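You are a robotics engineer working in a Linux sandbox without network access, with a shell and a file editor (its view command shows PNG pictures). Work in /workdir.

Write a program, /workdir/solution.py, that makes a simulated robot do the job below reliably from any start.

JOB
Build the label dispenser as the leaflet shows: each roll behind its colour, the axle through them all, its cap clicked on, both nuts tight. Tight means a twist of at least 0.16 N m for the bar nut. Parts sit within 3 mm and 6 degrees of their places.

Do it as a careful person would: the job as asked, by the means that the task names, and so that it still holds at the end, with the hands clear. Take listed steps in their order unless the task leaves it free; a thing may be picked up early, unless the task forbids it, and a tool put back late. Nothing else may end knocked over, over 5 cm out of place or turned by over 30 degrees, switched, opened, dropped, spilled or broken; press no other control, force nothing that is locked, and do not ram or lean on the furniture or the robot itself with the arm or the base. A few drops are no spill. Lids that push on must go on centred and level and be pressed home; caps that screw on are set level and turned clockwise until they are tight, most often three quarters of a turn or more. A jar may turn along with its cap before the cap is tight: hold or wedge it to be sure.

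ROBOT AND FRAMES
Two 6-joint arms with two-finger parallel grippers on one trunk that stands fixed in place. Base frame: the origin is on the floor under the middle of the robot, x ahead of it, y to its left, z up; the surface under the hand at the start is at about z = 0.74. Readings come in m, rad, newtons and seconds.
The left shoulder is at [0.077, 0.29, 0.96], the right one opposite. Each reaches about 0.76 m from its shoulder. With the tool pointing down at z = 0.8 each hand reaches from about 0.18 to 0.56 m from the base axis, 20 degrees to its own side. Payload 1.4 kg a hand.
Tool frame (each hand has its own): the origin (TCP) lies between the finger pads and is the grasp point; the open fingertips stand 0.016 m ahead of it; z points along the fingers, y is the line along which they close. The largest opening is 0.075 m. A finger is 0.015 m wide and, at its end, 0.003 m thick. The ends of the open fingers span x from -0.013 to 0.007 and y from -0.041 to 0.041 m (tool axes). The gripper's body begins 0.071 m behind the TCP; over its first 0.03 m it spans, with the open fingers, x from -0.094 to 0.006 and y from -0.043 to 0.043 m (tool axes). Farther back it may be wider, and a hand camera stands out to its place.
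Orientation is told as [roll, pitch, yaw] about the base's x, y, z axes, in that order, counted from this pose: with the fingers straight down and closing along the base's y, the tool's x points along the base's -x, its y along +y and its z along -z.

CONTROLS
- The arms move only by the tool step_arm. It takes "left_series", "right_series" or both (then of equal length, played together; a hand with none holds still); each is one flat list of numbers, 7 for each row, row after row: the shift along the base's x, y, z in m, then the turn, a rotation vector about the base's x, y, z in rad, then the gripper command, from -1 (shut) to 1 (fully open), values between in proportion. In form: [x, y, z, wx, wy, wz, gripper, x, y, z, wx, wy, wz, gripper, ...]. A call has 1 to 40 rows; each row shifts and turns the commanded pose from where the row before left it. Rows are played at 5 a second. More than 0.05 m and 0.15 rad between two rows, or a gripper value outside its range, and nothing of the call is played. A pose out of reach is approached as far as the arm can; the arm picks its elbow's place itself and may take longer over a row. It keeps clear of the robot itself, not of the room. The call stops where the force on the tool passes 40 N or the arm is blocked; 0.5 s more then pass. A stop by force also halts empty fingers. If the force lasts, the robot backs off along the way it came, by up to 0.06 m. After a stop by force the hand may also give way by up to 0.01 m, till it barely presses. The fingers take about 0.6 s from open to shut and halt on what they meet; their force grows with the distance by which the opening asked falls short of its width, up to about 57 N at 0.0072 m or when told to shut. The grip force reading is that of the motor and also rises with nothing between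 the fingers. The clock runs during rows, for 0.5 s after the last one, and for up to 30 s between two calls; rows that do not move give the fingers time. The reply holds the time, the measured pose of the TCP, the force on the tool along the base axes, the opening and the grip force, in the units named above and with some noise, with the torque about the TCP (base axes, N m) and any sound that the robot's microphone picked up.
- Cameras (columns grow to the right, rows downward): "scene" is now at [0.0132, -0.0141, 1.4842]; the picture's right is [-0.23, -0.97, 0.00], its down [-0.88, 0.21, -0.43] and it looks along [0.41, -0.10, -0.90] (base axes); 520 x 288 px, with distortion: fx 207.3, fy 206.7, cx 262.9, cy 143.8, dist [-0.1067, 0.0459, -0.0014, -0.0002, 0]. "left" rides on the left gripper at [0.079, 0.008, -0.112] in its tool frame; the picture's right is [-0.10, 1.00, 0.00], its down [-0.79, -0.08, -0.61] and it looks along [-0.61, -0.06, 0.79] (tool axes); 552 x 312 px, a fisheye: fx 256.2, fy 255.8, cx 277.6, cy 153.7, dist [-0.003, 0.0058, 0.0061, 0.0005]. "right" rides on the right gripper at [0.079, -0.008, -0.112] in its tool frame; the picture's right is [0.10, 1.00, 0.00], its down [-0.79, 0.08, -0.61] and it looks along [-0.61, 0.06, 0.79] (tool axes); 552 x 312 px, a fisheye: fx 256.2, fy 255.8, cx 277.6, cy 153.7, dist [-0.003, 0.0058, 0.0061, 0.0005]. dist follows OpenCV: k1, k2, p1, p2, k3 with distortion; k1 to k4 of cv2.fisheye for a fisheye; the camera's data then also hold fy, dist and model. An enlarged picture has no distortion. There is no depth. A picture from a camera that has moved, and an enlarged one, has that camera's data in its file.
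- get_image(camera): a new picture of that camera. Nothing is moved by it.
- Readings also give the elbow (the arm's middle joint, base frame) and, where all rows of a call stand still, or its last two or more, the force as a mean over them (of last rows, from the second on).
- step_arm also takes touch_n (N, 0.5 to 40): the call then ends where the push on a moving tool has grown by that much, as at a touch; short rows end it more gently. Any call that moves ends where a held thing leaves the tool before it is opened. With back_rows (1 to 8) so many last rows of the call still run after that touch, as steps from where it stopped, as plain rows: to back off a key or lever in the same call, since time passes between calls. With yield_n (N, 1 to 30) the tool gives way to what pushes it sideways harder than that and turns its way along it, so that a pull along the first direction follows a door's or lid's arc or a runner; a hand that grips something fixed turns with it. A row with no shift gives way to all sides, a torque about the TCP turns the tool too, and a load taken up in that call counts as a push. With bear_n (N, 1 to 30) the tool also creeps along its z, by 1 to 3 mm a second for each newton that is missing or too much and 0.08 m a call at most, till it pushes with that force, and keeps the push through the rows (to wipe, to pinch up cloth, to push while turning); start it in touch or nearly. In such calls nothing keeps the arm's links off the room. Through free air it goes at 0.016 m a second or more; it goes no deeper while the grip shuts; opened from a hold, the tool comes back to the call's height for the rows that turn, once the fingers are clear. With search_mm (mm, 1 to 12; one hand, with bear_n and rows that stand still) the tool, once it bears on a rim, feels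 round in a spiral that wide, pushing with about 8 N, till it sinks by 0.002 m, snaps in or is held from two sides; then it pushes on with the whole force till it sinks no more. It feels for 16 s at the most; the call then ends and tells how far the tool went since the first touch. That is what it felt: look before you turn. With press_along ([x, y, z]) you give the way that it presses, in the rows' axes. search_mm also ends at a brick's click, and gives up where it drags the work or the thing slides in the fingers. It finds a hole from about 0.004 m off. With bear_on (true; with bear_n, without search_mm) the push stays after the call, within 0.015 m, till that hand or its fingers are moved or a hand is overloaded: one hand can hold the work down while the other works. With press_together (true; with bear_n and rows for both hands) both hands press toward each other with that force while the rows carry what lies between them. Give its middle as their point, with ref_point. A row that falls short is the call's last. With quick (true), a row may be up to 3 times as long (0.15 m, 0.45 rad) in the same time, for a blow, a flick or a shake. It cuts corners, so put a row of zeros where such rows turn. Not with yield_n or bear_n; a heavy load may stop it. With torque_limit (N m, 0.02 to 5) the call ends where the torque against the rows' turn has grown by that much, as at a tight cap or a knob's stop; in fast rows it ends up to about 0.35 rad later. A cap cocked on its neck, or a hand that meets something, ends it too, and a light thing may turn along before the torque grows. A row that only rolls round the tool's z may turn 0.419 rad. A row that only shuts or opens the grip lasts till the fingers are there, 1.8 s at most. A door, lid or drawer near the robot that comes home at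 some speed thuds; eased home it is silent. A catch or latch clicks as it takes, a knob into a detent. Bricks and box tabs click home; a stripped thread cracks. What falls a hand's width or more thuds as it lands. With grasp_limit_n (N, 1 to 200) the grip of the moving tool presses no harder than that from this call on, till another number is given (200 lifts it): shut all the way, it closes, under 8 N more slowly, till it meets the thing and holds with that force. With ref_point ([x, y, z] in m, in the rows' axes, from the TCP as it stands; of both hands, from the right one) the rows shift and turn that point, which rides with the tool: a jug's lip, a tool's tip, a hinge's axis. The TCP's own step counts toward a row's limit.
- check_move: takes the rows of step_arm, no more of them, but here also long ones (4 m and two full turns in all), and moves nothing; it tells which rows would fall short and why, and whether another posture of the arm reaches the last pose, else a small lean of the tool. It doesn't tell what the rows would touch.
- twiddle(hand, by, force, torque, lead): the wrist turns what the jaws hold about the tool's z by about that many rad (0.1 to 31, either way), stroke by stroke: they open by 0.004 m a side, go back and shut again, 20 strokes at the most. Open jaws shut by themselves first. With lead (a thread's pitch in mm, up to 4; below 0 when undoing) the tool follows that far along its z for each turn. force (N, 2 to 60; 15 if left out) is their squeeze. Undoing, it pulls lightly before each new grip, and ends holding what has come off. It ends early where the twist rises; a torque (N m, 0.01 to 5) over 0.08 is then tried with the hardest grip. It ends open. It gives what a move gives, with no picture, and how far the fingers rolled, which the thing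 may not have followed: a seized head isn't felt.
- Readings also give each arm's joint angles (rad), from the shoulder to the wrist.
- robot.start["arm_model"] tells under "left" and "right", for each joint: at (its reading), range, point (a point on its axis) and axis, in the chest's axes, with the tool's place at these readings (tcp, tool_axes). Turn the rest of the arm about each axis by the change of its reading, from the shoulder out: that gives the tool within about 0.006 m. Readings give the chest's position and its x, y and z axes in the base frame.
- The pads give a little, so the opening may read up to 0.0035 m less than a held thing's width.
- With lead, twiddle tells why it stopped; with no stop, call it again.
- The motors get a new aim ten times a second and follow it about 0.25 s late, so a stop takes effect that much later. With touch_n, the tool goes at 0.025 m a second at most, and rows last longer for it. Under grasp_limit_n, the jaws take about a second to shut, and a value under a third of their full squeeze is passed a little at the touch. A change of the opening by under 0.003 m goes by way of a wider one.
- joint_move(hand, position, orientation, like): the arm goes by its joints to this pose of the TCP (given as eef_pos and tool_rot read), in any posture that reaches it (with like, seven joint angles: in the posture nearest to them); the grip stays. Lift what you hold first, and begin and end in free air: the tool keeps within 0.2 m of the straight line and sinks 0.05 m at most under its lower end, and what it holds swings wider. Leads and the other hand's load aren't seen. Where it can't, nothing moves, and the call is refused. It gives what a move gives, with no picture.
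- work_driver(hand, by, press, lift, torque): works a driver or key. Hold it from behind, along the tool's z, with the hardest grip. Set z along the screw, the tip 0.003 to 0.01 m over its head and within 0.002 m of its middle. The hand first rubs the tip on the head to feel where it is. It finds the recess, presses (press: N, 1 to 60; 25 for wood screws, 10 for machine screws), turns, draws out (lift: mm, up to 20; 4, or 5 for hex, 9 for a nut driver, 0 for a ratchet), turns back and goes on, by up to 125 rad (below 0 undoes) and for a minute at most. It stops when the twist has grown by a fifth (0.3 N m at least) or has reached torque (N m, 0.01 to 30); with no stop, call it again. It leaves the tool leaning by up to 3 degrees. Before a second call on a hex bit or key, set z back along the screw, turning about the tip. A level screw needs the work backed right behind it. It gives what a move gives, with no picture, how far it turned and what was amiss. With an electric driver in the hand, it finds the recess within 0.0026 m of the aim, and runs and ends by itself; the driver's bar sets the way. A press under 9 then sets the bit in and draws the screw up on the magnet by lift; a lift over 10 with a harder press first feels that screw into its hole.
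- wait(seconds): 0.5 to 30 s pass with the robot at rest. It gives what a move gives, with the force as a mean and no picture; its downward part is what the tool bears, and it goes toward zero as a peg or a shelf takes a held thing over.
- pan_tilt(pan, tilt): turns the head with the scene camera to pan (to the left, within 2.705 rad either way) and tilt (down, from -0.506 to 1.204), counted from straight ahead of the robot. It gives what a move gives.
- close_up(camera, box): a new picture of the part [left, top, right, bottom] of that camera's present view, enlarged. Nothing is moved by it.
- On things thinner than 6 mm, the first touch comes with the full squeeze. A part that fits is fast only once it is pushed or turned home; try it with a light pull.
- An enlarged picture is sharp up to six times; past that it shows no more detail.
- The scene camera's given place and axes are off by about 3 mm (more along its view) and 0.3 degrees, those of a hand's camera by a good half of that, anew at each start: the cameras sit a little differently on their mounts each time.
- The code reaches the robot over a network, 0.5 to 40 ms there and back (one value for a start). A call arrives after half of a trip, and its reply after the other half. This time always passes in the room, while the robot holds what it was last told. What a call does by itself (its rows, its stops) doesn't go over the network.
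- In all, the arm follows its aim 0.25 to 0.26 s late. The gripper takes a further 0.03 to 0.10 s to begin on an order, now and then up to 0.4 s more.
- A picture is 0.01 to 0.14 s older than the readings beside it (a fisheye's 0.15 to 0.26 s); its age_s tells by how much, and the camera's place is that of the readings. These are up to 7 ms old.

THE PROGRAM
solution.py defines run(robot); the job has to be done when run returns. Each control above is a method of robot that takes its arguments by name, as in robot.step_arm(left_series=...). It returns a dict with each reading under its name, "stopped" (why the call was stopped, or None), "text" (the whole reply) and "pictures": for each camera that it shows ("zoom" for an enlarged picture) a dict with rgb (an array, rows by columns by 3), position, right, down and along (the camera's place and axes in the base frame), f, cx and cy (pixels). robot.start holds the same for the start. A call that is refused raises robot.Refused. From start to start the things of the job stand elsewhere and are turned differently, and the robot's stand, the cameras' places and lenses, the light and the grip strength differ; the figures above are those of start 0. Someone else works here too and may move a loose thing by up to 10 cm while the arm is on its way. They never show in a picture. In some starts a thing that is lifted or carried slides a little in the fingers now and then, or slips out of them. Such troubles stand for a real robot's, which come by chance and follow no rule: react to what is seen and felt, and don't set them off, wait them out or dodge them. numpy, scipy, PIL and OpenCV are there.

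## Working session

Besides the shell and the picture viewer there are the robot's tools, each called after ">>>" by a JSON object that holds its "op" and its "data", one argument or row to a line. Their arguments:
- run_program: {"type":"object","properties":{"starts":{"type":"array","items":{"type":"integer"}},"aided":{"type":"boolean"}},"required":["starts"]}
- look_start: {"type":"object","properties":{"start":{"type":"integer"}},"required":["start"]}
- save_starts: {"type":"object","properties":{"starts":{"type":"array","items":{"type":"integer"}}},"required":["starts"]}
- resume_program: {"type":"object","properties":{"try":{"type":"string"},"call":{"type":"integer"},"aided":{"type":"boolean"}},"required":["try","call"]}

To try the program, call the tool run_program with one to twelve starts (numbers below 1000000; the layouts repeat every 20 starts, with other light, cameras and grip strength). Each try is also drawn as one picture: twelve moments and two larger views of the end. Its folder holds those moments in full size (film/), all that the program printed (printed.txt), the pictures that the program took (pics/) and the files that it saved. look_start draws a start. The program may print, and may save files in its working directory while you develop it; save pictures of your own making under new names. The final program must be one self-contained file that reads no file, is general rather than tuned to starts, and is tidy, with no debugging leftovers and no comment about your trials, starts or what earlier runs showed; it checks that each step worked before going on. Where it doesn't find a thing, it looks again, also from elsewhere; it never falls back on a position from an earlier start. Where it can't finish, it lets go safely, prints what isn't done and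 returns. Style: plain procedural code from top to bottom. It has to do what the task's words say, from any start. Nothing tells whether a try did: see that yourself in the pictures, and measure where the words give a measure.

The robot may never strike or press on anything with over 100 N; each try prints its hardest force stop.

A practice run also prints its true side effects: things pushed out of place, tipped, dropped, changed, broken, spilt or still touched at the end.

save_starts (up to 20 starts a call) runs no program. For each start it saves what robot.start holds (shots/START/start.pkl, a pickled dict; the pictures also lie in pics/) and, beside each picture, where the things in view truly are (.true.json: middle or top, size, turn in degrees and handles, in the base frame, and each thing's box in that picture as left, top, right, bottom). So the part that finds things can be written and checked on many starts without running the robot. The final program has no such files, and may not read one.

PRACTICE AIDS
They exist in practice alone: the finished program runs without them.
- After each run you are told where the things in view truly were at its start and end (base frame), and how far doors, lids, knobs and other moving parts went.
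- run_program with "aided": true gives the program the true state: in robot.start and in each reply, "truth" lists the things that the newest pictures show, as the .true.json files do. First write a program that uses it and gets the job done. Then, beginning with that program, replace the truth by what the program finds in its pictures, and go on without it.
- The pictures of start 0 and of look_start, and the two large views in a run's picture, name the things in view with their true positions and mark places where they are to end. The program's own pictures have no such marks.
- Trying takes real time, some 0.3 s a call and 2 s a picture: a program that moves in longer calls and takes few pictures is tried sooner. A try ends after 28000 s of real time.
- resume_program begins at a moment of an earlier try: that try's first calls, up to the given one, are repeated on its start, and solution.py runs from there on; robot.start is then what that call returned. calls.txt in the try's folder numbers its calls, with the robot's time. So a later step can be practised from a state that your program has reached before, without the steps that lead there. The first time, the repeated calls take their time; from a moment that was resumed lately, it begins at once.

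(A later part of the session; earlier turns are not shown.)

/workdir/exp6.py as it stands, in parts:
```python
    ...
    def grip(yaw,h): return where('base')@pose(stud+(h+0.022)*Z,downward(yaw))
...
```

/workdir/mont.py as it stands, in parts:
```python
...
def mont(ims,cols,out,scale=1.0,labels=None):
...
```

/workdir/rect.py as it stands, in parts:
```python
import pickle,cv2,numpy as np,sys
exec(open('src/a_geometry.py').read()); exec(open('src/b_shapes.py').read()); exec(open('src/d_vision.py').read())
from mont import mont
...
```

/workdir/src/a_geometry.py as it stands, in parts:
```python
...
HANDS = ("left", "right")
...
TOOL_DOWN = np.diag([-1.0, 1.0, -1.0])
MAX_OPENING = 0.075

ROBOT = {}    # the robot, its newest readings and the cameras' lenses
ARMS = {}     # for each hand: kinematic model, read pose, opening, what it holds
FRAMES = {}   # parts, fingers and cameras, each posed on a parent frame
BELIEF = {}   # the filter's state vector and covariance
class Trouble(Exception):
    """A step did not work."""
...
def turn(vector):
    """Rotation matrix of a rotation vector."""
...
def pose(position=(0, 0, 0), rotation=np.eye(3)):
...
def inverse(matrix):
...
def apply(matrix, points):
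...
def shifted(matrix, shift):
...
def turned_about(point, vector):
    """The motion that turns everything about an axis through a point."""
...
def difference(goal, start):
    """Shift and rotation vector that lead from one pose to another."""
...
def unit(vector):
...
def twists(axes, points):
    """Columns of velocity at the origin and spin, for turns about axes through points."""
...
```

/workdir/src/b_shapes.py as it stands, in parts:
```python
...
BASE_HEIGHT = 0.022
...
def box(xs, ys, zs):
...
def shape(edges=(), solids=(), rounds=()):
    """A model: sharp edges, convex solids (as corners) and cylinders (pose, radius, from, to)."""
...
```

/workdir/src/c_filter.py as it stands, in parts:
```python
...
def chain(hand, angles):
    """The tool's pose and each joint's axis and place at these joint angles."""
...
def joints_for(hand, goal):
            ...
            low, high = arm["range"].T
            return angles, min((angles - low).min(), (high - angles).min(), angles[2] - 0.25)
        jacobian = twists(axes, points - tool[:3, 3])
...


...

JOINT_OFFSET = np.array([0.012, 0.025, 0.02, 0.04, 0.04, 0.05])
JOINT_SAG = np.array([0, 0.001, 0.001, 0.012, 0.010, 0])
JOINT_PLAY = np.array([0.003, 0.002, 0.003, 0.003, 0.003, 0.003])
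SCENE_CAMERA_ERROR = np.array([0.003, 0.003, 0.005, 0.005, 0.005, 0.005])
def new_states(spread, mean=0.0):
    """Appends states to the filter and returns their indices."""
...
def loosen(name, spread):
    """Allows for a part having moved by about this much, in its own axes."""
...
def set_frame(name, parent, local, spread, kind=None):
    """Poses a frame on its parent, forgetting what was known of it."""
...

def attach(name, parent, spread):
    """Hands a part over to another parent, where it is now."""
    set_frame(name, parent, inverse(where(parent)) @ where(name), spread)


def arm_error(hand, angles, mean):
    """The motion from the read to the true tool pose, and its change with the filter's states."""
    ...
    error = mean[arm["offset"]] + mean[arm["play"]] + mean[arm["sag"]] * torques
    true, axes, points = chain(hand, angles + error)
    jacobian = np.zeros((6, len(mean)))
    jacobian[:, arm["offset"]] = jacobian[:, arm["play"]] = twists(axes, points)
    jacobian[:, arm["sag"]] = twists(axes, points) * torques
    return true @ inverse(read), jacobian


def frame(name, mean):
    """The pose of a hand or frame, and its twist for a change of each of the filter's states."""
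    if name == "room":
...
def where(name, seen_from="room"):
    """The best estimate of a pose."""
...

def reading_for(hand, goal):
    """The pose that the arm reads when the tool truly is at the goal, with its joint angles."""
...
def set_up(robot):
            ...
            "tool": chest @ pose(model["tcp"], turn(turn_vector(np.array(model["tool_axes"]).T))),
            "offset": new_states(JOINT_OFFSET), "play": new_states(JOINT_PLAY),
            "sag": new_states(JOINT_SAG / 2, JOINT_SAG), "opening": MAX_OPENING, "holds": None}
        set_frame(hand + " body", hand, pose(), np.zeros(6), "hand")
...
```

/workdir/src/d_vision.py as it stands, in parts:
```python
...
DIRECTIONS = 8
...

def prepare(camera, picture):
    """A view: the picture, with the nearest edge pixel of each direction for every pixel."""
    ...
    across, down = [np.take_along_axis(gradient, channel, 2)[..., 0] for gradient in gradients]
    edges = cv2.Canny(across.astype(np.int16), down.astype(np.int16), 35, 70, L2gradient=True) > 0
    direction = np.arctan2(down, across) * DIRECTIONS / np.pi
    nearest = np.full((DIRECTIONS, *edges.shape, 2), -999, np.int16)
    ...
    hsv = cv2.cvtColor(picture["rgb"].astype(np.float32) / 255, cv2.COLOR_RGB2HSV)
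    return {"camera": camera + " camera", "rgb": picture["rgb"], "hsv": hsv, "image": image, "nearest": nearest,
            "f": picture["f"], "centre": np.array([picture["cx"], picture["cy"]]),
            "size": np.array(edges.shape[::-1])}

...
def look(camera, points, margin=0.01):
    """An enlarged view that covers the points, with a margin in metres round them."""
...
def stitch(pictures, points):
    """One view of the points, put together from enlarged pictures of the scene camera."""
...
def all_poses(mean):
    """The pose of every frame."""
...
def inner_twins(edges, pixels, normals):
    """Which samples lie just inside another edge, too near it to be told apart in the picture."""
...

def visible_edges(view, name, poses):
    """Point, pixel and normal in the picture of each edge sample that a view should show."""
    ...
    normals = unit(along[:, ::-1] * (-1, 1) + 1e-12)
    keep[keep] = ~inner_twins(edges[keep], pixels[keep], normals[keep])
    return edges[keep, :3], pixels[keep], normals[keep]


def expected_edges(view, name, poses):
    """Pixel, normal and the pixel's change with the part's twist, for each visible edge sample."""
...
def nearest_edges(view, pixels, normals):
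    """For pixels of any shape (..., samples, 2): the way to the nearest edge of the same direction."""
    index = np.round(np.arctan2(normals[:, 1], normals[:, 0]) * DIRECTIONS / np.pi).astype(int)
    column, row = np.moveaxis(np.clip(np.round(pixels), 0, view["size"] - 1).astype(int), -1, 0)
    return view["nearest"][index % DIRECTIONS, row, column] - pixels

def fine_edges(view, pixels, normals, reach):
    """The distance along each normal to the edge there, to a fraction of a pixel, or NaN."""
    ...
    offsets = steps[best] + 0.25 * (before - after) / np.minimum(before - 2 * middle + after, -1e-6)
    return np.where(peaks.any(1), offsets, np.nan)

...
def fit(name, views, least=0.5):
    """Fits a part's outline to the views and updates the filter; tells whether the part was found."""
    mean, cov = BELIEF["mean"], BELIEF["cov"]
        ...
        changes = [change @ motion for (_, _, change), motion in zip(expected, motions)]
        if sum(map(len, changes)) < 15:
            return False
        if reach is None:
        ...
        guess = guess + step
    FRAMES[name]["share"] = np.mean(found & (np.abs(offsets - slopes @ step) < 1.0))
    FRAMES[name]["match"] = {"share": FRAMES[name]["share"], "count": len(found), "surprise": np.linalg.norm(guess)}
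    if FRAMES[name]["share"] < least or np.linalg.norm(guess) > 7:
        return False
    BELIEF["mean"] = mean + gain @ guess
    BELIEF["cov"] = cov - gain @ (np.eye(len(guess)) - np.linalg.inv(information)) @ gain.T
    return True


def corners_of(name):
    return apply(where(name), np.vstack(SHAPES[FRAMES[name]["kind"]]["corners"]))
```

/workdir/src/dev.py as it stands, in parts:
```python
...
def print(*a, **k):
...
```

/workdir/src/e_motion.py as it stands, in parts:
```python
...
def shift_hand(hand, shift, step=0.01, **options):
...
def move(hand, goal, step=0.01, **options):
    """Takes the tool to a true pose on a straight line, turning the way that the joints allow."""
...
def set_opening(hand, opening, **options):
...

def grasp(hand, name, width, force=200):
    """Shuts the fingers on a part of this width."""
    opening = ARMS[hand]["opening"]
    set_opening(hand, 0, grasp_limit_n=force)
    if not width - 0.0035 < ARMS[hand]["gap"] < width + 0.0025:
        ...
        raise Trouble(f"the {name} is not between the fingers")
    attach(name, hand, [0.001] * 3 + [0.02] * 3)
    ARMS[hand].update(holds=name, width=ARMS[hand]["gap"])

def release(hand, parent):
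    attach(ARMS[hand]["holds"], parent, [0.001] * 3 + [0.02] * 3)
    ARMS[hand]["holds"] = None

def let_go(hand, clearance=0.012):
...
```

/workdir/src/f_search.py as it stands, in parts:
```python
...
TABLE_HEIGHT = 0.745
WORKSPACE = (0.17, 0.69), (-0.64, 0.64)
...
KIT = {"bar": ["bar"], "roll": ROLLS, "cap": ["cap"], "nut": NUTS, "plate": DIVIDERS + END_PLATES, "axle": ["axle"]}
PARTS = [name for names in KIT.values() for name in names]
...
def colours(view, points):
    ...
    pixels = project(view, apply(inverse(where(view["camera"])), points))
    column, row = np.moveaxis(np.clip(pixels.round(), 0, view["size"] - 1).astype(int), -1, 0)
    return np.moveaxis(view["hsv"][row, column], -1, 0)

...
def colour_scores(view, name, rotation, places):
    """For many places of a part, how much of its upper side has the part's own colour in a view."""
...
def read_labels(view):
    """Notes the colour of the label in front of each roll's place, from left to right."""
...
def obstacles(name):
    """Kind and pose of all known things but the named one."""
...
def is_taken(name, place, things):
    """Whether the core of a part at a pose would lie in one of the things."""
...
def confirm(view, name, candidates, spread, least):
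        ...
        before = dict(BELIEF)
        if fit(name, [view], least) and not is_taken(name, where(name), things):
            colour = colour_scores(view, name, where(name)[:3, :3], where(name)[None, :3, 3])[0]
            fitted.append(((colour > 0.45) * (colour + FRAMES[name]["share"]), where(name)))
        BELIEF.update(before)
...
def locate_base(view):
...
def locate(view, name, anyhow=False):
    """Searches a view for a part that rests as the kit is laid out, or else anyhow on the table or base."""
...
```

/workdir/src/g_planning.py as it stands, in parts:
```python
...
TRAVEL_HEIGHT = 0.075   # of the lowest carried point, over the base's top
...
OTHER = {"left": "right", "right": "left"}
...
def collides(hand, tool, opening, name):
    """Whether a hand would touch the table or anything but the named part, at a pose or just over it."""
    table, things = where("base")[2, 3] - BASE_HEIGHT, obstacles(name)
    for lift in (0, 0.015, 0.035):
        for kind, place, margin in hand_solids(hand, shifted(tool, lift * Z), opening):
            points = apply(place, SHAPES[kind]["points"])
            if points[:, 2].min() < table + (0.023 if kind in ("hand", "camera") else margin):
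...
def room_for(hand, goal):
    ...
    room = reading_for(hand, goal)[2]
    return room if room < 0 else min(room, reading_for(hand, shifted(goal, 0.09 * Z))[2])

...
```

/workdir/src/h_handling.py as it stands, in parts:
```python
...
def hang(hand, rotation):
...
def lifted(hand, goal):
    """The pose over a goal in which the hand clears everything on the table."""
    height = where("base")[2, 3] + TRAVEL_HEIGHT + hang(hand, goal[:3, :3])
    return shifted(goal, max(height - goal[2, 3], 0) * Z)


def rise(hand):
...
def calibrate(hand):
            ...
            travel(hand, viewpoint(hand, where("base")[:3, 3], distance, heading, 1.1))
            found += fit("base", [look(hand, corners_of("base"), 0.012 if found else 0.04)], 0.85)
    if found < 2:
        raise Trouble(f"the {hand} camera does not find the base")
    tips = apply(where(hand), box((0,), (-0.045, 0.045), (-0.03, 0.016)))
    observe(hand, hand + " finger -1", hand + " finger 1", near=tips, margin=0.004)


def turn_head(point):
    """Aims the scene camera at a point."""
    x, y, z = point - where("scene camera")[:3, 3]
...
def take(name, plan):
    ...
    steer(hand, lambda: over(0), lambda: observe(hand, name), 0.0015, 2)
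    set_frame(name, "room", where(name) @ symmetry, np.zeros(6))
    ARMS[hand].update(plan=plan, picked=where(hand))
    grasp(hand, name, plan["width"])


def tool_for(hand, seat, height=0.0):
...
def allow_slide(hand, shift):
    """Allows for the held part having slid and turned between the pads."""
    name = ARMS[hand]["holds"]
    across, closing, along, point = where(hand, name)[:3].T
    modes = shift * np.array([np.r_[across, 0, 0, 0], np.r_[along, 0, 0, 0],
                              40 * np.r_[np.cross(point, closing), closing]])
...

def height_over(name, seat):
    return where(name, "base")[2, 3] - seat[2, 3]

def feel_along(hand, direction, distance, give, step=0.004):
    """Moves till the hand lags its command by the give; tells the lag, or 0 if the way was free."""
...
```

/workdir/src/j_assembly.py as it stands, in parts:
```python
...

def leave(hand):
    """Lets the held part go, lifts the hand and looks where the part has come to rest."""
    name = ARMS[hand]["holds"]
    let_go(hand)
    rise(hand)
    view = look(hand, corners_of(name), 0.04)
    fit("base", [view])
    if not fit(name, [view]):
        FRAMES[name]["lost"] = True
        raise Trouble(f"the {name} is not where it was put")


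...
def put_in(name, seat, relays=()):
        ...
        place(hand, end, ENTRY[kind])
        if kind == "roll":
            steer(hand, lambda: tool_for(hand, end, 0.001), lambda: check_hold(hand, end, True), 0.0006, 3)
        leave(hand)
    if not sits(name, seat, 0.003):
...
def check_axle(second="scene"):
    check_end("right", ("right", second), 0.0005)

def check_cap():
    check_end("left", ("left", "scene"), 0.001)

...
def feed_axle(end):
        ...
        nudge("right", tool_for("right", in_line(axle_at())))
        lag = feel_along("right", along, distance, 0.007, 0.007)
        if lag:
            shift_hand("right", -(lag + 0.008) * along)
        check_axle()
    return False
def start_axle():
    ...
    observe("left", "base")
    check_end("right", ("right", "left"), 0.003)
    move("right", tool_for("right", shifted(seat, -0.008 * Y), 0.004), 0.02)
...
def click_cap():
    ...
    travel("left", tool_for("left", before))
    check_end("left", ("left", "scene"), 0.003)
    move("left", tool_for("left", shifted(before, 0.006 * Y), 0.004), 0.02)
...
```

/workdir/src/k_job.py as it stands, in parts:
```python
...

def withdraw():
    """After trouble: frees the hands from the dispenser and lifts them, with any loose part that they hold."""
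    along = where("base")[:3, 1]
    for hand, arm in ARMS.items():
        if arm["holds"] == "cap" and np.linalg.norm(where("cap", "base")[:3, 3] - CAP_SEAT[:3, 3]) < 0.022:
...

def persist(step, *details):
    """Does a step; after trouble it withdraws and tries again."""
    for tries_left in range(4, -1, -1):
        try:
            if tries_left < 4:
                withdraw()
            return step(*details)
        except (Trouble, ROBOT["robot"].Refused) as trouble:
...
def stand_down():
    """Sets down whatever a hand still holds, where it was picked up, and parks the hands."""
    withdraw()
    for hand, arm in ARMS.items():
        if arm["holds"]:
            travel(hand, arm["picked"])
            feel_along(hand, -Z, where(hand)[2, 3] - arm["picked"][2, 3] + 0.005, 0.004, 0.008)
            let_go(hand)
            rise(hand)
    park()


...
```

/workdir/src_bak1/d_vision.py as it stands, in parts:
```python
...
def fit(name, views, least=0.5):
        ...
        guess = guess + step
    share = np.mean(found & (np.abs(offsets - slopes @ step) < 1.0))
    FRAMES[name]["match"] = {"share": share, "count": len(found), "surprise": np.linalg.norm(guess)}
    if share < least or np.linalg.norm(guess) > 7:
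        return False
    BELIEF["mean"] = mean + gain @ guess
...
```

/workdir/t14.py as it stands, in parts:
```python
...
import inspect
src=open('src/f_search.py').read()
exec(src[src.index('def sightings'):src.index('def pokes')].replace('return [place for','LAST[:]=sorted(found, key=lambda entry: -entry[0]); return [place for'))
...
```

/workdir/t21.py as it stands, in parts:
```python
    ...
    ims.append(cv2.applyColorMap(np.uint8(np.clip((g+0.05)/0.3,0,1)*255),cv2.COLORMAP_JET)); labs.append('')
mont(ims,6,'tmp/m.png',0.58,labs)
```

```bash
cd /workdir && cat > ed1.py <<'E'
import re
def sub(f,a,b,n=1):
    p='/workdir/src/'+f; s=open(p).read()
    assert s.count(a)>=1,(f,a)
    assert n!=1 or s.count(a)==1,(f,a,s.count(a))
    open(p,'w').write(s.replace(a,b))
E
cat > e1.py <<'E'
from ed1 import sub
# ---- filter
sub('c_filter.py','''JOINT_OFFSET = np.array([0.012, 0.025, 0.02, 0.04, 0.04, 0.05])
JOINT_SAG = np.array([0, 0.001, 0.001, 0.012, 0.010, 0])''','''SHOULDER_ERROR = np.array([0.008, 0.005, 0.004, 0.007, 0.012, 0.004])
JOINT_OFFSET = np.array([0.01, 0.015, 0.015, 0.045, 0.045, 0.05])
JOINT_SAG = np.array([0, 0.0008, 0.001, 0.009, 0.011, 0])''')
sub('c_filter.py','''    true, axes, points = chain(hand, angles + error)
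    jacobian = np.zeros((6, len(mean)))
    jacobian[:, arm["offset"]] = jacobian[:, arm["play"]] = twists(axes, points)
    jacobian[:, arm["sag"]] = twists(axes, points) * torques
    return true @ inverse(read), jacobian
''','''    true, axes, points = chain(hand, angles + error)
    shoulder = shifted(turned_about(arm["points"][0], mean[arm["shoulder"][3:]]), mean[arm["shoulder"][:3]])
    joints = twists(axes @ shoulder[:3, :3].T, apply(shoulder, points))
    jacobian = np.zeros((6, len(mean)))
    jacobian[:, arm["shoulder"]] = np.hstack([np.eye(6, 3), twists(np.eye(3), arm["points"][0])])
    jacobian[:, arm["offset"]] = jacobian[:, arm["play"]] = joints
    jacobian[:, arm["sag"]] = joints * torques
    return shoulder @ true @ inverse(read), jacobian
''')
sub('c_filter.py','''            "offset": new_states(JOINT_OFFSET), "play": new_states(JOINT_PLAY),
            "sag": new_states(JOINT_SAG / 2, JOINT_SAG), "opening"''','''            "shoulder": new_states(SHOULDER_ERROR), "offset": new_states(JOINT_OFFSET), "play": new_states(JOINT_PLAY),
            "sag": new_states(JOINT_SAG / 2, JOINT_SAG), "opening"''')
sub('c_filter.py','''(high - angles).min(), angles[2] - 0.25)''','''(high - angles).min(), 0.4 * angles[2] ** 2)''')
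sub('c_filter.py','''def reading_for(hand, goal):''','''def doubt(name, seen_from):
    """The standard deviation of a frame's position, as seen from another."""
    relative = frame(name, BELIEF["mean"])[1] - frame(seen_from, BELIEF["mean"])[1]
    shift = relative[:3] + np.cross(relative[3:].T, where(name)[:3, 3]).T
    return np.sqrt(np.trace(shift @ BELIEF["cov"] @ shift.T))


def reading_for(hand, goal):''')
# ---- vision
sub('d_vision.py','''def prepare(camera, picture):''','''def mat_pixels(image):
    """Where the green mat fills the neighbourhood of a pixel: its lines and shadows belong to no part."""
    red, green, blue = cv2.split(cv2.medianBlur(image, 5))
    greenness = 2 * green - red - blue
    mat = np.uint8((greenness > 0.14) & (greenness < 0.5) & (np.abs(red - blue) < 0.25))
    return cv2.erode(cv2.dilate(mat, np.ones((3, 3))), np.ones((9, 9))) > 0


def prepare(camera, picture):''')
sub('d_vision.py','''    edges = cv2.Canny(across.astype(np.int16), down.astype(np.int16), 35, 70, L2gradient=True) > 0
''','''    mat = mat_pixels(image)
    edges = (cv2.Canny(across.astype(np.int16), down.astype(np.int16), 35, 70, L2gradient=True) > 0) & ~mat
''')
sub('d_vision.py','''    return {"camera": camera + " camera", "rgb": picture["rgb"], "hsv": hsv, "image": image, "nearest": nearest,
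            "f": picture["f"], "centre": np.array([picture["cx"], picture["cy"]]),
            "size": np.array(edges.shape[::-1])}''','''    return {"camera": camera + " camera", "rgb": picture["rgb"], "hsv": hsv, "image": image, "nearest": nearest,
            "mat": mat, "f": picture["f"], "centre": np.array([picture["cx"], picture["cy"]]),
            "size": np.array(edges.shape[::-1])}''')
sub('d_vision.py','''    keep[keep] = ~inner_twins(edges[keep], pixels[keep], normals[keep])
    return''','''    keep[keep] = ~inner_twins(edges[keep], pixels[keep], normals[keep])
    cells = np.c_[pixels // 4, direction_index(normals)]
    keep = np.flatnonzero(keep)[np.sort(np.unique(cells[keep], axis=0, return_index=True)[1])]
    return''')
sub('d_vision.py','''def visible_edges(view, name, poses):''','''def direction_index(normals):
    return np.round(np.arctan2(normals[:, 1], normals[:, 0]) * DIRECTIONS / np.pi).astype(int) % DIRECTIONS


def row_and_column(view, pixels):
    """Indices into a picture, for pixels of any shape (..., 2)."""
    column, row = np.moveaxis(np.clip(np.round(pixels), 0, view["size"] - 1).astype(int), -1, 0)
    return row, column


def visible_edges(view, name, poses):''')
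sub('d_vision.py','''    index = np.round(np.arctan2(normals[:, 1], normals[:, 0]) * DIRECTIONS / np.pi).astype(int)
    column, row = np.moveaxis(np.clip(np.round(pixels), 0, view["size"] - 1).astype(int), -1, 0)
    return view["nearest"][index % DIRECTIONS, row, column] - pixels''','''    return view["nearest"][(direction_index(normals), *row_and_column(view, pixels))] - pixels''')
sub('d_vision.py','''    return np.where(peaks.any(1), offsets, np.nan)''','''    on_mat = view["mat"][row_and_column(view, pixels + offsets[:, None] * normals)]
    return np.where(peaks.any(1) & ~on_mat, offsets, np.nan)''')
sub('f_search.py','''    column, row = np.moveaxis(np.clip(pixels.round(), 0, view["size"] - 1).astype(int), -1, 0)
    return np.moveaxis(view["hsv"][row, column], -1, 0)''','''    return np.moveaxis(view["hsv"][row_and_column(view, pixels)], -1, 0)''')
sub('d_vision.py','''    """Fits a part's outline to the views and updates the filter; tells whether the part was found."""''','''    """Fits a part's outline to the views and updates the filter; tells the share of it that is found, or 0."""''')
sub('d_vision.py','''        if sum(map(len, changes)) < 15:
            return False''','''        if sum(map(len, changes)) < 15:
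            return 0.0''')
sub('d_vision.py','''    FRAMES[name]["share"] = np.mean(found & (np.abs(offsets - slopes @ step) < 1.0))
    FRAMES[name]["match"] = {"share": FRAMES[name]["share"], "count": len(found), "surprise": np.linalg.norm(guess)}
    if FRAMES[name]["share"] < least or np.linalg.norm(guess) > 7:
        return False''','''    share = np.mean(found & (np.abs(offsets - slopes @ step) < 1.0))
    FRAMES[name]["match"] = {"share": share, "count": len(found), "surprise": np.linalg.norm(guess)}
    if share < least or np.linalg.norm(guess) > 7:
        return 0.0''')
sub('d_vision.py','''@ gain.T
    return True
''','''@ gain.T
    return share


def refit(name, views, modes, scales=(1, 3), least=0.5):
    """Fits a part that may have moved by multiples of some twists; a wider move must match clearly better."""
    states, before = np.ix_(FRAMES[name]["states"], FRAMES[name]["states"]), dict(BELIEF)
    best, outcome = 0.0, before
    for index, scale in enumerate(scales):
        BELIEF.update(mean=before["mean"], cov=before["cov"].copy())
        BELIEF["cov"][states] += scale ** 2 * modes.T @ modes
        score = fit(name, views, least) - 0.07 * index
        if score > best:
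            best, outcome = score, dict(BELIEF)
        if best > 0.75:
            break
    BELIEF.update(outcome)
    return best > 0
''')
sub('f_search.py','''        if fit(name, [view], least) and not is_taken(name, where(name), things):
            colour = colour_scores(view, name, where(name)[:3, :3], where(name)[None, :3, 3])[0]
            fitted.append(((colour > 0.45) * (colour + FRAMES[name]["share"]), where(name)))''','''        share = fit(name, [view], least)
        if share and not is_taken(name, where(name), things):
            colour = colour_scores(view, name, where(name)[:3, :3], where(name)[None, :3, 3])[0]
            fitted.append(((colour > 0.45) * (share + 0.25 * colour), where(name)))''')
# ---- planning
sub('g_planning.py','''    table, things = where("base")[2, 3] - BASE_HEIGHT, obstacles(name)
''','''    table, things = where("base")[2, 3] - BASE_HEIGHT, obstacles(name)
    if name and FRAMES[name]["parent"] not in HANDS:
        table = min(table, corners_of(name)[:, 2].min())
''')
sub('g_planning.py','shifted(goal, 0.09 * Z)','shifted(goal, 0.1 * Z)')
E
python e1.py && grep -n "allow_slide\|fit_held\|observe(\|loosen(" src/*.py
```

```text
src/c_filter.py:70:def loosen(name, spread):
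src/h_handling.py:52:def observe(camera, *names, near=None, margin=0.012):
src/h_handling.py:75:    observe(hand, hand + " finger -1", hand + " finger 1", near=tips, margin=0.004)
src/h_handling.py:147:        observe(hand, "base", margin=0.005)
src/h_handling.py:172:        if not observe(hand, name):
src/h_handling.py:178:    loosen(name, [0.002, 0.002, 0.0005, 0.01, 0.01, 0.03])
src/h_handling.py:183:    steer(hand, lambda: over(0), lambda: observe(hand, name), 0.0015, 2)
src/h_handling.py:194:def allow_slide(hand, shift):
src/h_handling.py:203:def fit_held(hand, views, slide):
src/h_handling.py:207:        allow_slide(hand, shift)
src/h_handling.py:220:        fit_held(hand, [view, look(OTHER[hand], corners_of(name), 0.015)], 0.003)
src/j_assembly.py:152:    fit_held(hand, views, slide)
src/j_assembly.py:196:    observe("left", "base")
src/j_assembly.py:264:            loosen("cap", [0.0005, 0.0005, 0.002, 0.01, 0.01, 0])
src/j_assembly.py:265:            observe("left", "cap", margin=0.04)
src/j_assembly.py:268:    if "pop" in ROBOT["heard"] or not observe("left", "cap", margin=0.04) or not sits("cap", CAP_SEAT, 0.004):
```

```bash
cd /workdir && cat > e2.py <<'E'
from ed1 import sub
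H='h_handling.py'; J='j_assembly.py'; K='k_job.py'
sub(H,'''    """The pose over a goal in which the hand clears everything on the table."""
    height = where("base")[2, 3] + TRAVEL_HEIGHT + hang(hand, goal[:3, :3])
    return shifted(goal, max(height - goal[2, 3], 0) * Z)
''','''    """The pose over a goal in which the hand clears everything on the table, leaning if it must to reach."""
    axis = unit(np.cross(goal[:3, 3] - ARMS[hand]["points"][0], Z))
    for lean in (0, 0.1, 0.2, 0.35):
        rotation = turn(lean * axis) @ goal[:3, :3]
        height = where("base")[2, 3] + TRAVEL_HEIGHT + hang(hand, rotation)
        over = pose((*goal[:2, 3], max(height, goal[2, 3])), rotation)
        if reading_for(hand, over)[2] > 0.03:
            break
    return over
''')
sub(H,'''def observe(camera, *names, near=None, margin=0.012):
    """Takes one enlarged picture and fits parts to it; tells whether the first of them was found."""
    view = look(camera, corners_of(names[0]) if near is None else near, margin)
    return [fit(name, [view]) for name in names][0]
''','''def observe(camera, name):
    """Looks at a part that may have been shifted a little; tells whether it was found."""
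    view = look(camera, corners_of(name), 0.012 + 2 * doubt(name, camera + " camera"))
    return refit(name, [view], np.diag([0.002, 0.002, 0.001, 0.01, 0.01, 0.03]), (0.3, 1, 3))


def observe_base(camera, least=0.5):
    return fit("base", [look(camera, corners_of("base"), 0.005 + 2 * doubt("base", camera + " camera"))], least)
''')
sub(H,'''            found += fit("base", [look(hand, corners_of("base"), 0.012 if found else 0.04)], 0.85)''','''            found += observe_base(hand, 0.85) > 0''')
sub(H,'''    tips = apply(where(hand), box((0,), (-0.045, 0.045), (-0.03, 0.016)))
    observe(hand, hand + " finger -1", hand + " finger 1", near=tips, margin=0.004)
''','''    view = look(hand, apply(where(hand), box((0,), (-0.045, 0.045), (-0.03, 0.016))), 0.004)
    for side in (-1, 1):
        fit(f"{hand} finger {side}", [view])
''')
sub(H,'''        observe(hand, "base", margin=0.005)''','''        observe_base(hand)''')
sub(H,'''    loosen(name, [0.002, 0.002, 0.0005, 0.01, 0.01, 0.03])
''','')
sub(H,'''    set_frame(name, "room", where(name) @ symmetry, np.zeros(6))
    ARMS[hand].update(plan=plan, picked=where(hand))
    grasp(hand, name, plan["width"])
''','''    ARMS[hand].update(plan=plan, picked=where(hand))
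    x, _, z, _, pitch, _ = difference(inverse(where(hand)) @ over(0), pose())
    grasp(hand, name, plan["width"], pose((x, 0, z), turn(pitch * Y)) @ inverse(plan["grip"]))
''')
sub('e_motion.py','''def grasp(hand, name, width, force=200):
    """Shuts the fingers on a part of this width."""
    opening = ARMS[hand]["opening"]
    set_opening(hand, 0, grasp_limit_n=force)''','''def grasp(hand, name, width, held):
    """Shuts the fingers on a part of this width, which brings it into a known pose between them."""
    opening = ARMS[hand]["opening"]
    set_opening(hand, 0, grasp_limit_n=200)''')
sub('e_motion.py','''    attach(name, hand, [0.001] * 3 + [0.02] * 3)
    ARMS[hand].update(holds''','''    set_frame(name, hand, held, [0.0007] * 3 + [0.015] * 3)
    ARMS[hand].update(holds''')
sub('e_motion.py','''    attach(ARMS[hand]["holds"], parent, [0.001] * 3 + [0.02] * 3)
''','''    name = ARMS[hand]["holds"]
    set_frame(name, parent, where(name, parent), [0.001] * 3 + [0.02] * 3)
''')
sub('c_filter.py','''def attach(name, parent, spread):
    """Hands a part over to another parent, where it is now."""
    set_frame(name, parent, inverse(where(parent)) @ where(name), spread)


''','')
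sub('c_filter.py','''def loosen(name, spread):
    """Allows for a part having moved by about this much, in its own axes."""
    indices = FRAMES[name]["states"]
    BELIEF["cov"][indices, indices] += np.square(spread)


''','')
s=open('src/'+H).read()
a=s.index('def allow_slide'); b=s.index('def height_over')
s=s[:a]+'''def slides(hand):
    """The twists, in the held part's axes, by which it may slide a millimetre or turn between the pads."""
    across, closing, along, point = where(hand, ARMS[hand]["holds"])[:3].T
    return 0.001 * np.array([np.r_[across, 0, 0, 0], np.r_[along, 0, 0, 0],
                             40 * np.r_[np.cross(point, closing), closing]])


def fit_held(hand, views, slide):
    """Finds the held part in the views, allowing for more and more of a slide (in millimetres)."""
    if not refit(ARMS[hand]["holds"], views, slides(hand), (slide, 3 + slide, 9), 0.45):
        raise Trouble(f"the {ARMS[hand]['holds']} is not seen between the fingers")


def check_hold(hand, seat, thorough=False):
    """Finds the seat and the held part anew; in doubt, with more cameras than the hand's own."""
    name = ARMS[hand]["holds"]
    around = apply(where("base"), seat[:3, 3] * (1, 1, 0) + box((-0.07, 0.045), (-0.05, 0.05), (0,)))
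    view = look(hand, np.vstack([around, corners_of(name)]), 0.003)
    fit("base", [view])
    if thorough or not fit(name, [view], 0.65):
        others = [OTHER[hand]] + ["scene"] * (name == "bar")
        fit_held(hand, [view] + [look(camera, corners_of(name), 0.015) for camera in others], 2 if thorough else 0.5)


'''+s[b:]
a=s.index('def feel_along')
s=s[:a]+'''def feel_along(hand, direction, distance, give=0.005, step=0.004):
    """Moves till the hand lags by the give, or pushes as hard, and eases off; tells whether it met something."""
    ends = [reading_for(hand, shifted(where(hand), length * direction))[0] for length in (0, 0.02)]
    direction = unit(ends[1][:3, 3] - ends[0][:3, 3])
    start, lag, pushes = ARMS[hand]["read"][:3, 3], 0.0, []
    while (ARMS[hand]["read"][:3, 3] - start) @ direction < distance - 0.001:
        before = ARMS[hand]["read"][:3, 3]
        length = min(step, distance - (before - start) @ direction + 0.002)
        shift_hand(hand, length * direction, 0.003)
        lag = max(0.0, 0.9 * lag + length - (ARMS[hand]["read"][:3, 3] - before) @ direction)
        pushes.append(-direction @ ROBOT["last"][hand + "_wrist_force"])
        if max(lag, (pushes[-1] - min(pushes)) / ARM_STIFFNESS) > give:
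            shift_hand(hand, -max(lag - 0.001, 0) * direction)
            return True
    return False


def place(hand, seat, entry):
    """Sets the held part on a seat of the base, steering it in from the height of the entry."""
    name = ARMS[hand]["holds"]
    travel(hand, tool_for(hand, seat))
    watch(OTHER[hand])
    for aside in (0, 0, 0.001, -0.001):
        aim = shifted(seat, aside * Y)
        check_hold(hand, seat, thorough=True)
        move(hand, tool_for(hand, aim, entry + 0.007), 0.02)
        steer(hand, lambda: tool_for(hand, aim, entry + 0.003), lambda: check_hold(hand, seat), 0.0008, 3)
        stuck = entry > 0.03 and feel_along(hand, -Z, entry - 0.015, step=0.006)
        if entry > 0.03 and not stuck:
            steer(hand, lambda: tool_for(hand, aim, 0.015), lambda: check_hold(hand, seat), 0.001, 2)
        if not stuck:
            feel_along(hand, -Z, height_over(name, seat) + 0.006)
        check_hold(hand, seat)
        if height_over(name, seat) < 0.004:
            return
        shift_hand(hand, (entry + 0.025 - height_over(name, seat)) * Z)
    raise Trouble(f"the {name} does not go into its seat")
'''
open('src/'+H,'w').write(s)
sub('a_geometry.py','MAX_OPENING = 0.075\n','MAX_OPENING = 0.075\nARM_STIFFNESS = 1500   # N/m, in a soft posture\n')
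sub(J,'''    if not fit(name, [view]):
        FRAMES[name]["lost"] = True
        raise Trouble(f"the {name} is not where it was put")''','''    if not refit(name, [view], np.diag([0.001, 0.001, 0.002, 0.02, 0.02, 0.02])):
        FRAMES[name]["lost"] = True
        raise Trouble(f"the {name} is not where it was put")''')
sub(J,'''        if kind == "roll":
            steer(hand, lambda: tool_for(hand, end, 0.001), lambda: check_hold(hand, end, True), 0.0006, 3)
''','')
sub(J,'''second), 0.0005)''','''second), 0.5)''')
sub(J,'''"scene"), 0.001)''','''"scene"), 1)''')
sub(J,'''"left"), 0.003)''','''"left"), 3)''')
sub(J,'''"scene"), 0.003)''','''"scene"), 3)''')
sub(J,'''        lag = feel_along("right", along, distance, 0.007, 0.007)
        if lag:
            shift_hand("right", -(lag + 0.008) * along)
''','''        if feel_along("right", along, distance, 0.007, 0.007):
            shift_hand("right", -0.009 * along)
''')
sub(J,'''    observe("left", "base")''','''    observe_base("left")''')
sub(J,'''            loosen("cap", [0.0005, 0.0005, 0.002, 0.01, 0.01, 0])
            observe("left", "cap", margin=0.04)
''','''            check_rest("left", "cap")
''')
sub(J,'''def leave(hand):
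    """Lets the held part go, lifts the hand and looks where the part has come to rest."""
    name = ARMS[hand]["holds"]
    let_go(hand)
    rise(hand)
    view = look(hand, corners_of(name), 0.04)
    fit("base", [view])
    if not refit(name, [view], np.diag([0.001, 0.001, 0.002, 0.02, 0.02, 0.02])):
        FRAMES[name]["lost"] = True
        raise Trouble(f"the {name} is not where it was put")
''','''def check_rest(hand, name):
    """Looks where a part has come to rest on the base."""
    view = look(hand, corners_of(name), 0.04)
    fit("base", [view])
    if not refit(name, [view], np.diag([0.001, 0.001, 0.002, 0.02, 0.02, 0.02])):
        FRAMES[name]["lost"] = True
        raise Trouble(f"the {name} is not where it was put")


def leave(hand):
    name = ARMS[hand]["holds"]
    let_go(hand)
    rise(hand)
    check_rest(hand, name)
''')
sub(J,'''    if "pop" in ROBOT["heard"] or not observe("left", "cap", margin=0.04) or not sits("cap", CAP_SEAT, 0.004):''','''    check_rest("left", "cap")
    if "pop" in ROBOT["heard"] or not sits("cap", CAP_SEAT, 0.004):''')
sub(K,'''def persist(step, *details):
    """Does a step; after trouble it withdraws and tries again."""
    for tries_left in range(4, -1, -1):
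        try:
            if tries_left < 4:
                withdraw()
''','''def put_back():
    """Sets down whatever a hand holds, where it was picked up."""
    for hand, arm in ARMS.items():
        if arm["holds"]:
            travel(hand, arm["picked"])
            feel_along(hand, -Z, where(hand)[2, 3] - arm["picked"][2, 3] + 0.005, step=0.006)
            let_go(hand)
            rise(hand)


def persist(step, *details):
    """Does a step; after trouble it withdraws and tries again, every second time with a new grip."""
    for tries_left in range(5, -1, -1):
        try:
            if tries_left < 5:
                withdraw()
            if tries_left in (1, 3):
                put_back()
''')
sub(K,'''    """Sets down whatever a hand still holds, where it was picked up, and parks the hands."""
    withdraw()
    for hand, arm in ARMS.items():
        if arm["holds"]:
            travel(hand, arm["picked"])
            feel_along(hand, -Z, where(hand)[2, 3] - arm["picked"][2, 3] + 0.005, 0.004, 0.008)
            let_go(hand)
            rise(hand)
    park()
''','''    withdraw()
    put_back()
    park()
''')
E
python e2.py && python build.py && ls shots | tr '\n' ' '; ls t*.py | tr '\n' ' '; grep -l plan_route t*.py; cat t14.py | head -40
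```

```text
0 1 10 11 12 13 14 15 16 17 18 19 2 3 4 5 6 7 8 9 t1.py t10.py t11.py t12.py t13.py t14.py t2.py t20.py t21.py t22.py t23.py t3.py t4.py t5.py t6.py t7.py t8.py t9.py t22.py
exec(open('off.py').read())
import inspect
src=open('src/f_search.py').read()
exec(src[src.index('def sightings'):src.index('def pokes')].replace('return [place for','LAST[:]=sorted(found, key=lambda entry: -entry[0]); return [place for'))
LAST=[]
for s in (3,6,8,15,1,13):
    load(f'010_start{s}','parked'); k=pickle.load(open(f'runs/010_start{s}/keep.pkl','rb'))
    for e in FRAMES.values(): e['lost']=False
    T={n:(FRAMES[n]['kind'],where(n),FRAMES[n].get('dark')) for n in FRAMES if FRAMES[n]['kind'] in('base','bar','axle','plate','roll','cap')}
    for n in T: del FRAMES[n]
    set_frame("base", "room", pose(), np.zeros(6), "base")
    v=stitch([dict(rgb=t['rgb'],f=t['f'],cx=t['centre'][0],cy=t['centre'][1]) for t in k['tiles']],box(*WORKSPACE,(0.74,0.82)))
    locate_base(v); out=[f'base {LAST[0][0]:.2f}']
    set_frame('leaflet','base',pose(),np.zeros(6),'leaflet')
    for kind,names in KIT.items():
        for n in names: set_frame(n,'room',pose(),np.zeros(6),kind); FRAMES[n]['lost']=True
    read_labels(v)
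    for kind,names in KIT.items():
        for n in names:
            things=obstacles(n)
            ok=locate(v,n)
            L=[(sc,p) for sc,p in LAST[:100] if not is_taken(n,p,things)]
            r=[i for i,(sc,p) in enumerate(L) if np.linalg.norm((p-where(n))[:3,3])<0.008]
            d=min([np.linalg.norm(where(n,'base')[:3,3]-(inverse(T['base'][1])@T[m][1])[:3,3]) for m in T if T[m][0]==kind] or [0])
            out.append(f"{n[0]+n[-1]}{'' if ok and d<0.006 else ' FAIL'} r{r[0] if r else '-'} {L[r[0]][0] if r else 0:.2f}/{L[min(9,len(L)-1)][0] if L else 0:.2f}")
    print(s,' | '.join(out))
```

```bash
cd /workdir && cat >> off.py <<'E'

_load=load
def load(run,tag):
    _load(run,tag)
    for a in ARMS.values():
        if 'shoulder' not in a: a['shoulder']=new_states(np.zeros(6))
def put_arm(h,goal):
    r,ang,room=reading_for(h,goal); ARMS[h].update(read=r,angles=ang)
def tiles_of(run):
    import json
    out=[]
    for f in sorted(glob.glob(f'/workdir/runs/{run}/pics/*_zoom.png'),key=lambda f:int(f.split('/')[-1].split('_')[0])):
        j=json.load(open(f[:-4]+'.json'))
        if j['position'][2]<1.3: break
        out.append(dict(rgb=cv2.imread(f)[...,::-1].copy(),f=j['f'],cx=j['cx'],cy=j['cy']))
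    return out
E
cat > t24.py <<'E'
# offline survey test
exec(open('off.py').read())
def check(tag,v,T):
    t0=time.time()
    for kind,names in KIT.items():
        for n in names: set_frame(n,'room',pose(),np.zeros(6),kind); FRAMES[n]['lost']=True
    FRAMES.pop('leaflet',None)
    set_frame("base", "room", pose(TABLE_HEIGHT*Z), np.zeros(6), "base")
    ok=locate_base(v); out=[f"base {ok} {FRAMES['base']['match']['share']:.2f}"]
    set_frame('leaflet','base',pose(),np.zeros(6),'leaflet')
    read_labels(v)
    for n in PARTS:
        ok=locate(v,n); kind=FRAMES[n]['kind']
        d=min([np.linalg.norm(where(n,'base')[:3,3]-p) for k,p in T if k==kind] or [0])
        out.append(f"{n[0]+n[-1]}{'' if ok and d<0.007 else ' FAIL(%.0f)'%(d*1e3)} {FRAMES[n].get('match',{}).get('share',0):.2f}")
    print(tag,' | '.join(out),f'{time.time()-t0:.1f}s',flush=True)
for run in sys.argv[1:]:
    if run.startswith('010'):
        load(run,'parked'); k=pickle.load(open(f'runs/{run}/keep.pkl','rb'))
        for e in FRAMES.values(): e['lost']=False
        names=[n for n in FRAMES if FRAMES[n]['kind'] in('bar','axle','plate','roll','cap')]
        T=[(FRAMES[n]['kind'],where(n,'base')[:3,3]) for n in names]
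        for n in names: del FRAMES[n]
        tiles=[dict(rgb=t['rgb'],f=t['f'],cx=t['centre'][0],cy=t['centre'][1]) for t in k['tiles']]
    else:
        load(run,'s0')
        T=[(FRAMES[n]['kind'],where(n,'base')[:3,3]) for n in PARTS]
        for h in HANDS: put_arm(h,PARK[h])
        set_frame('scene camera','room',FRAMES['scene camera']['local'],SCENE_CAMERA_ERROR)
        tiles=tiles_of(run)
    check(run,stitch(tiles,box(*WORKSPACE,(0.745,0.82))),T)
E
(python t24.py 010_start3 010_start6 010_start8 010_start15 010_start1 > tmp/a.txt 2>&1 &  python t24.py 010_start13 022_start20 022_start26 022_start28 022_start35 > tmp/b.txt 2>&1; wait; cat tmp/a.txt tmp/b.txt)
```

```text
010_start3 base True 1.00 | br 0.73 | r1 0.89 | r2 0.98 | r3 0.93 | r4 0.92 | r5 0.87 | r6 0.91 | cp 1.00 | n1 0.95 | n2 0.92 | d1 0.91 | d2 0.79 | d3 0.79 | d4 0.80 | d5 0.76 | e1 0.79 | e2 0.74 | ae 0.56 54.4s
010_start6 base True 0.99 | br 0.74 | r1 0.91 | r2 0.98 | r3 0.96 | r4 0.82 | r5 0.91 | r6 0.88 | cp 1.00 | n1 0.93 | n2 0.95 | d1 0.86 | d2 0.89 | d3 0.80 | d4 0.85 | d5 0.74 | e1 0.92 | e2 0.74 | ae 0.78 45.3s
010_start8 base True 0.99 | br 0.76 | r1 0.88 | r2 0.93 | r3 0.94 | r4 0.84 | r5 0.87 | r6 0.88 | cp 0.96 | n1 0.97 | n2 0.93 | d1 0.90 | d2 0.83 | d3 0.77 | d4 0.80 | d5 0.77 | e1 0.76 | e2 0.82 | ae 0.82 54.8s
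010_start15 base True 1.00 | br 0.75 | r1 0.88 | r2 0.98 | r3 1.00 | r4 0.89 | r5 0.90 | r6 0.88 | cp 0.96 | n1 0.97 | n2 0.95 | d1 0.78 | d2 0.87 | d3 0.77 | d4 0.84 | d5 0.74 | e1 0.79 | e2 0.76 | ae 0.66 44.9s
010_start1 base True 1.00 | br 0.75 | r1 0.91 | r2 0.88 | r3 0.91 | r4 0.84 | r5 0.80 | r6 0.91 | cp 0.93 | n1 1.00 | n2 0.60 | d1 0.89 | d2 0.88 | d3 0.80 | d4 0.86 | d5 0.77 | e1 0.83 | e2 0.75 | ae 0.84 37.9s
010_start13 base True 0.99 | br 0.74 | r1 0.84 | r2 0.97 | r3 0.95 | r4 0.83 | r5 0.89 | r6 0.92 | cp 1.00 | n1 0.98 | n2 0.90 | d1 0.85 | d2 0.82 | d3 0.77 | d4 0.79 | d5 0.76 | e1 0.67 | e2 0.70 | ae 0.57 55.9s
022_start20 base True 1.00 | br 0.74 | r1 0.92 | r2 0.91 | r3 0.95 | r4 0.88 | r5 0.85 | r6 0.89 | cp 0.96 | n1 1.00 | n2 1.00 | d1 0.92 | d2 0.88 | d3 0.90 | d4 0.78 | d5 0.70 | e1 0.93 | e2 0.74 | ae 0.85 50.1s
022_start26 base True 1.00 | br 0.75 | r1 0.92 | r2 0.98 | r3 0.92 | r4 0.88 | r5 0.90 | r6 0.87 | cp 0.91 | n1 0.97 | n2 0.93 | d1 0.92 | d2 0.81 | d3 0.78 | d4 0.84 | d5 0.76 | e1 0.91 | e2 FAIL(36) 0.77 | ae 0.81 53.2s
022_start28 base True 0.98 | br 0.75 | r1 0.89 | r2 0.96 | r3 0.95 | r4 0.87 | r5 0.88 | r6 0.90 | cp 0.91 | n1 0.95 | n2 0.94 | d1 0.84 | d2 0.89 | d3 0.81 | d4 0.79 | d5 0.77 | e1 0.87 | e2 0.82 | ae 0.75 43.2s
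022_start35 base True 0.98 | br 0.74 | r1 0.90 | r2 0.95 | r3 0.98 | r4 0.86 | r5 0.88 | r6 0.92 | cp 0.96 | n1 0.98 | n2 0.97 | d1 0.78 | d2 0.79 | d3 0.80 | d4 0.79 | d5 0.88 | e1 0.76 | e2 0.75 | ae 0.58 35.7s
```

```bash
cd /workdir && cat >> off.py <<'E'
def draw(view,name,im=None,up=1):
    poses=all_poses(BELIEF['mean'])
    px,n,_=expected_edges(view,name,poses)
    o=fine_edges(view,px,n,2) if len(px) else []
    if im is None: im=cv2.resize(np.ascontiguousarray(view['rgb'][...,::-1]),None,fx=up,fy=up,interpolation=cv2.INTER_CUBIC)
    for (u,v),d in zip(px,o): cv2.circle(im,(int((u+.5)*up*16-8),int((v+.5)*up*16-8)),16,(0,255,0) if abs(d)<1 else (0,0,255),-1,cv2.LINE_AA,4)
    return im,px
E
cat > t25.py <<'E'
exec(open('off.py').read())
import cProfile,pstats
ims=[]
for run in ('022_start35','022_start20'):
    load(run,'s0')
    for h in HANDS: put_arm(h,PARK[h])
    set_frame('scene camera','room',FRAMES['scene camera']['local'],SCENE_CAMERA_ERROR)
    v=stitch(tiles_of(run),box(*WORKSPACE,(0.745,0.82)))
    pr=cProfile.Profile(); pr.enable()
    locate_base(v); locate(v,'axle'); locate(v,'bar'); locate(v,'divider 1')
    pr.disable()
    im,px=draw(v,'axle',up=4); im,p2=draw(v,'bar',im,4)
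    px=np.vstack([px,p2]); lo=((px.min(0)-15)*4).astype(int); hi=((px.max(0)+15)*4).astype(int)
    ims.append(im[lo[1]:hi[1],lo[0]:hi[0]])
pstats.Stats(pr).sort_stats('tottime').print_stats(8)
mont(ims,1,'tmp/m.png',1,['',''])
E
OMP_NUM_THREADS=1 python t25.py | cut -c1-150 | tail -18
```

```text
         701900 function calls (700231 primitive calls) in 6.737 seconds

   Ordered by: internal time
   List reduced from 257 to 8 due to restriction <8>

   ncalls  tottime  percall  cumtime  percall filename:lineno(function)
    32283    1.283    0.000    1.283    0.000 {method 'reduce' of 'numpy.ufunc' objects}
      497    0.629    0.001    0.791    0.002 <string>:216(nearest_edges)
     1221    0.621    0.001    0.621    0.001 <string>:99(project)
    16102    0.612    0.000    0.615    0.000 <string>:55(apply)
     8541    0.495    0.000    1.148    0.000 <string>:108(behind)
       35    0.417    0.012    1.347    0.038 <string>:23(colours)
       35    0.321    0.009    1.842    0.053 <string>:49(colour_scores)
       25    0.307    0.012    2.559    0.102 <string>:84(outline_scores)
```

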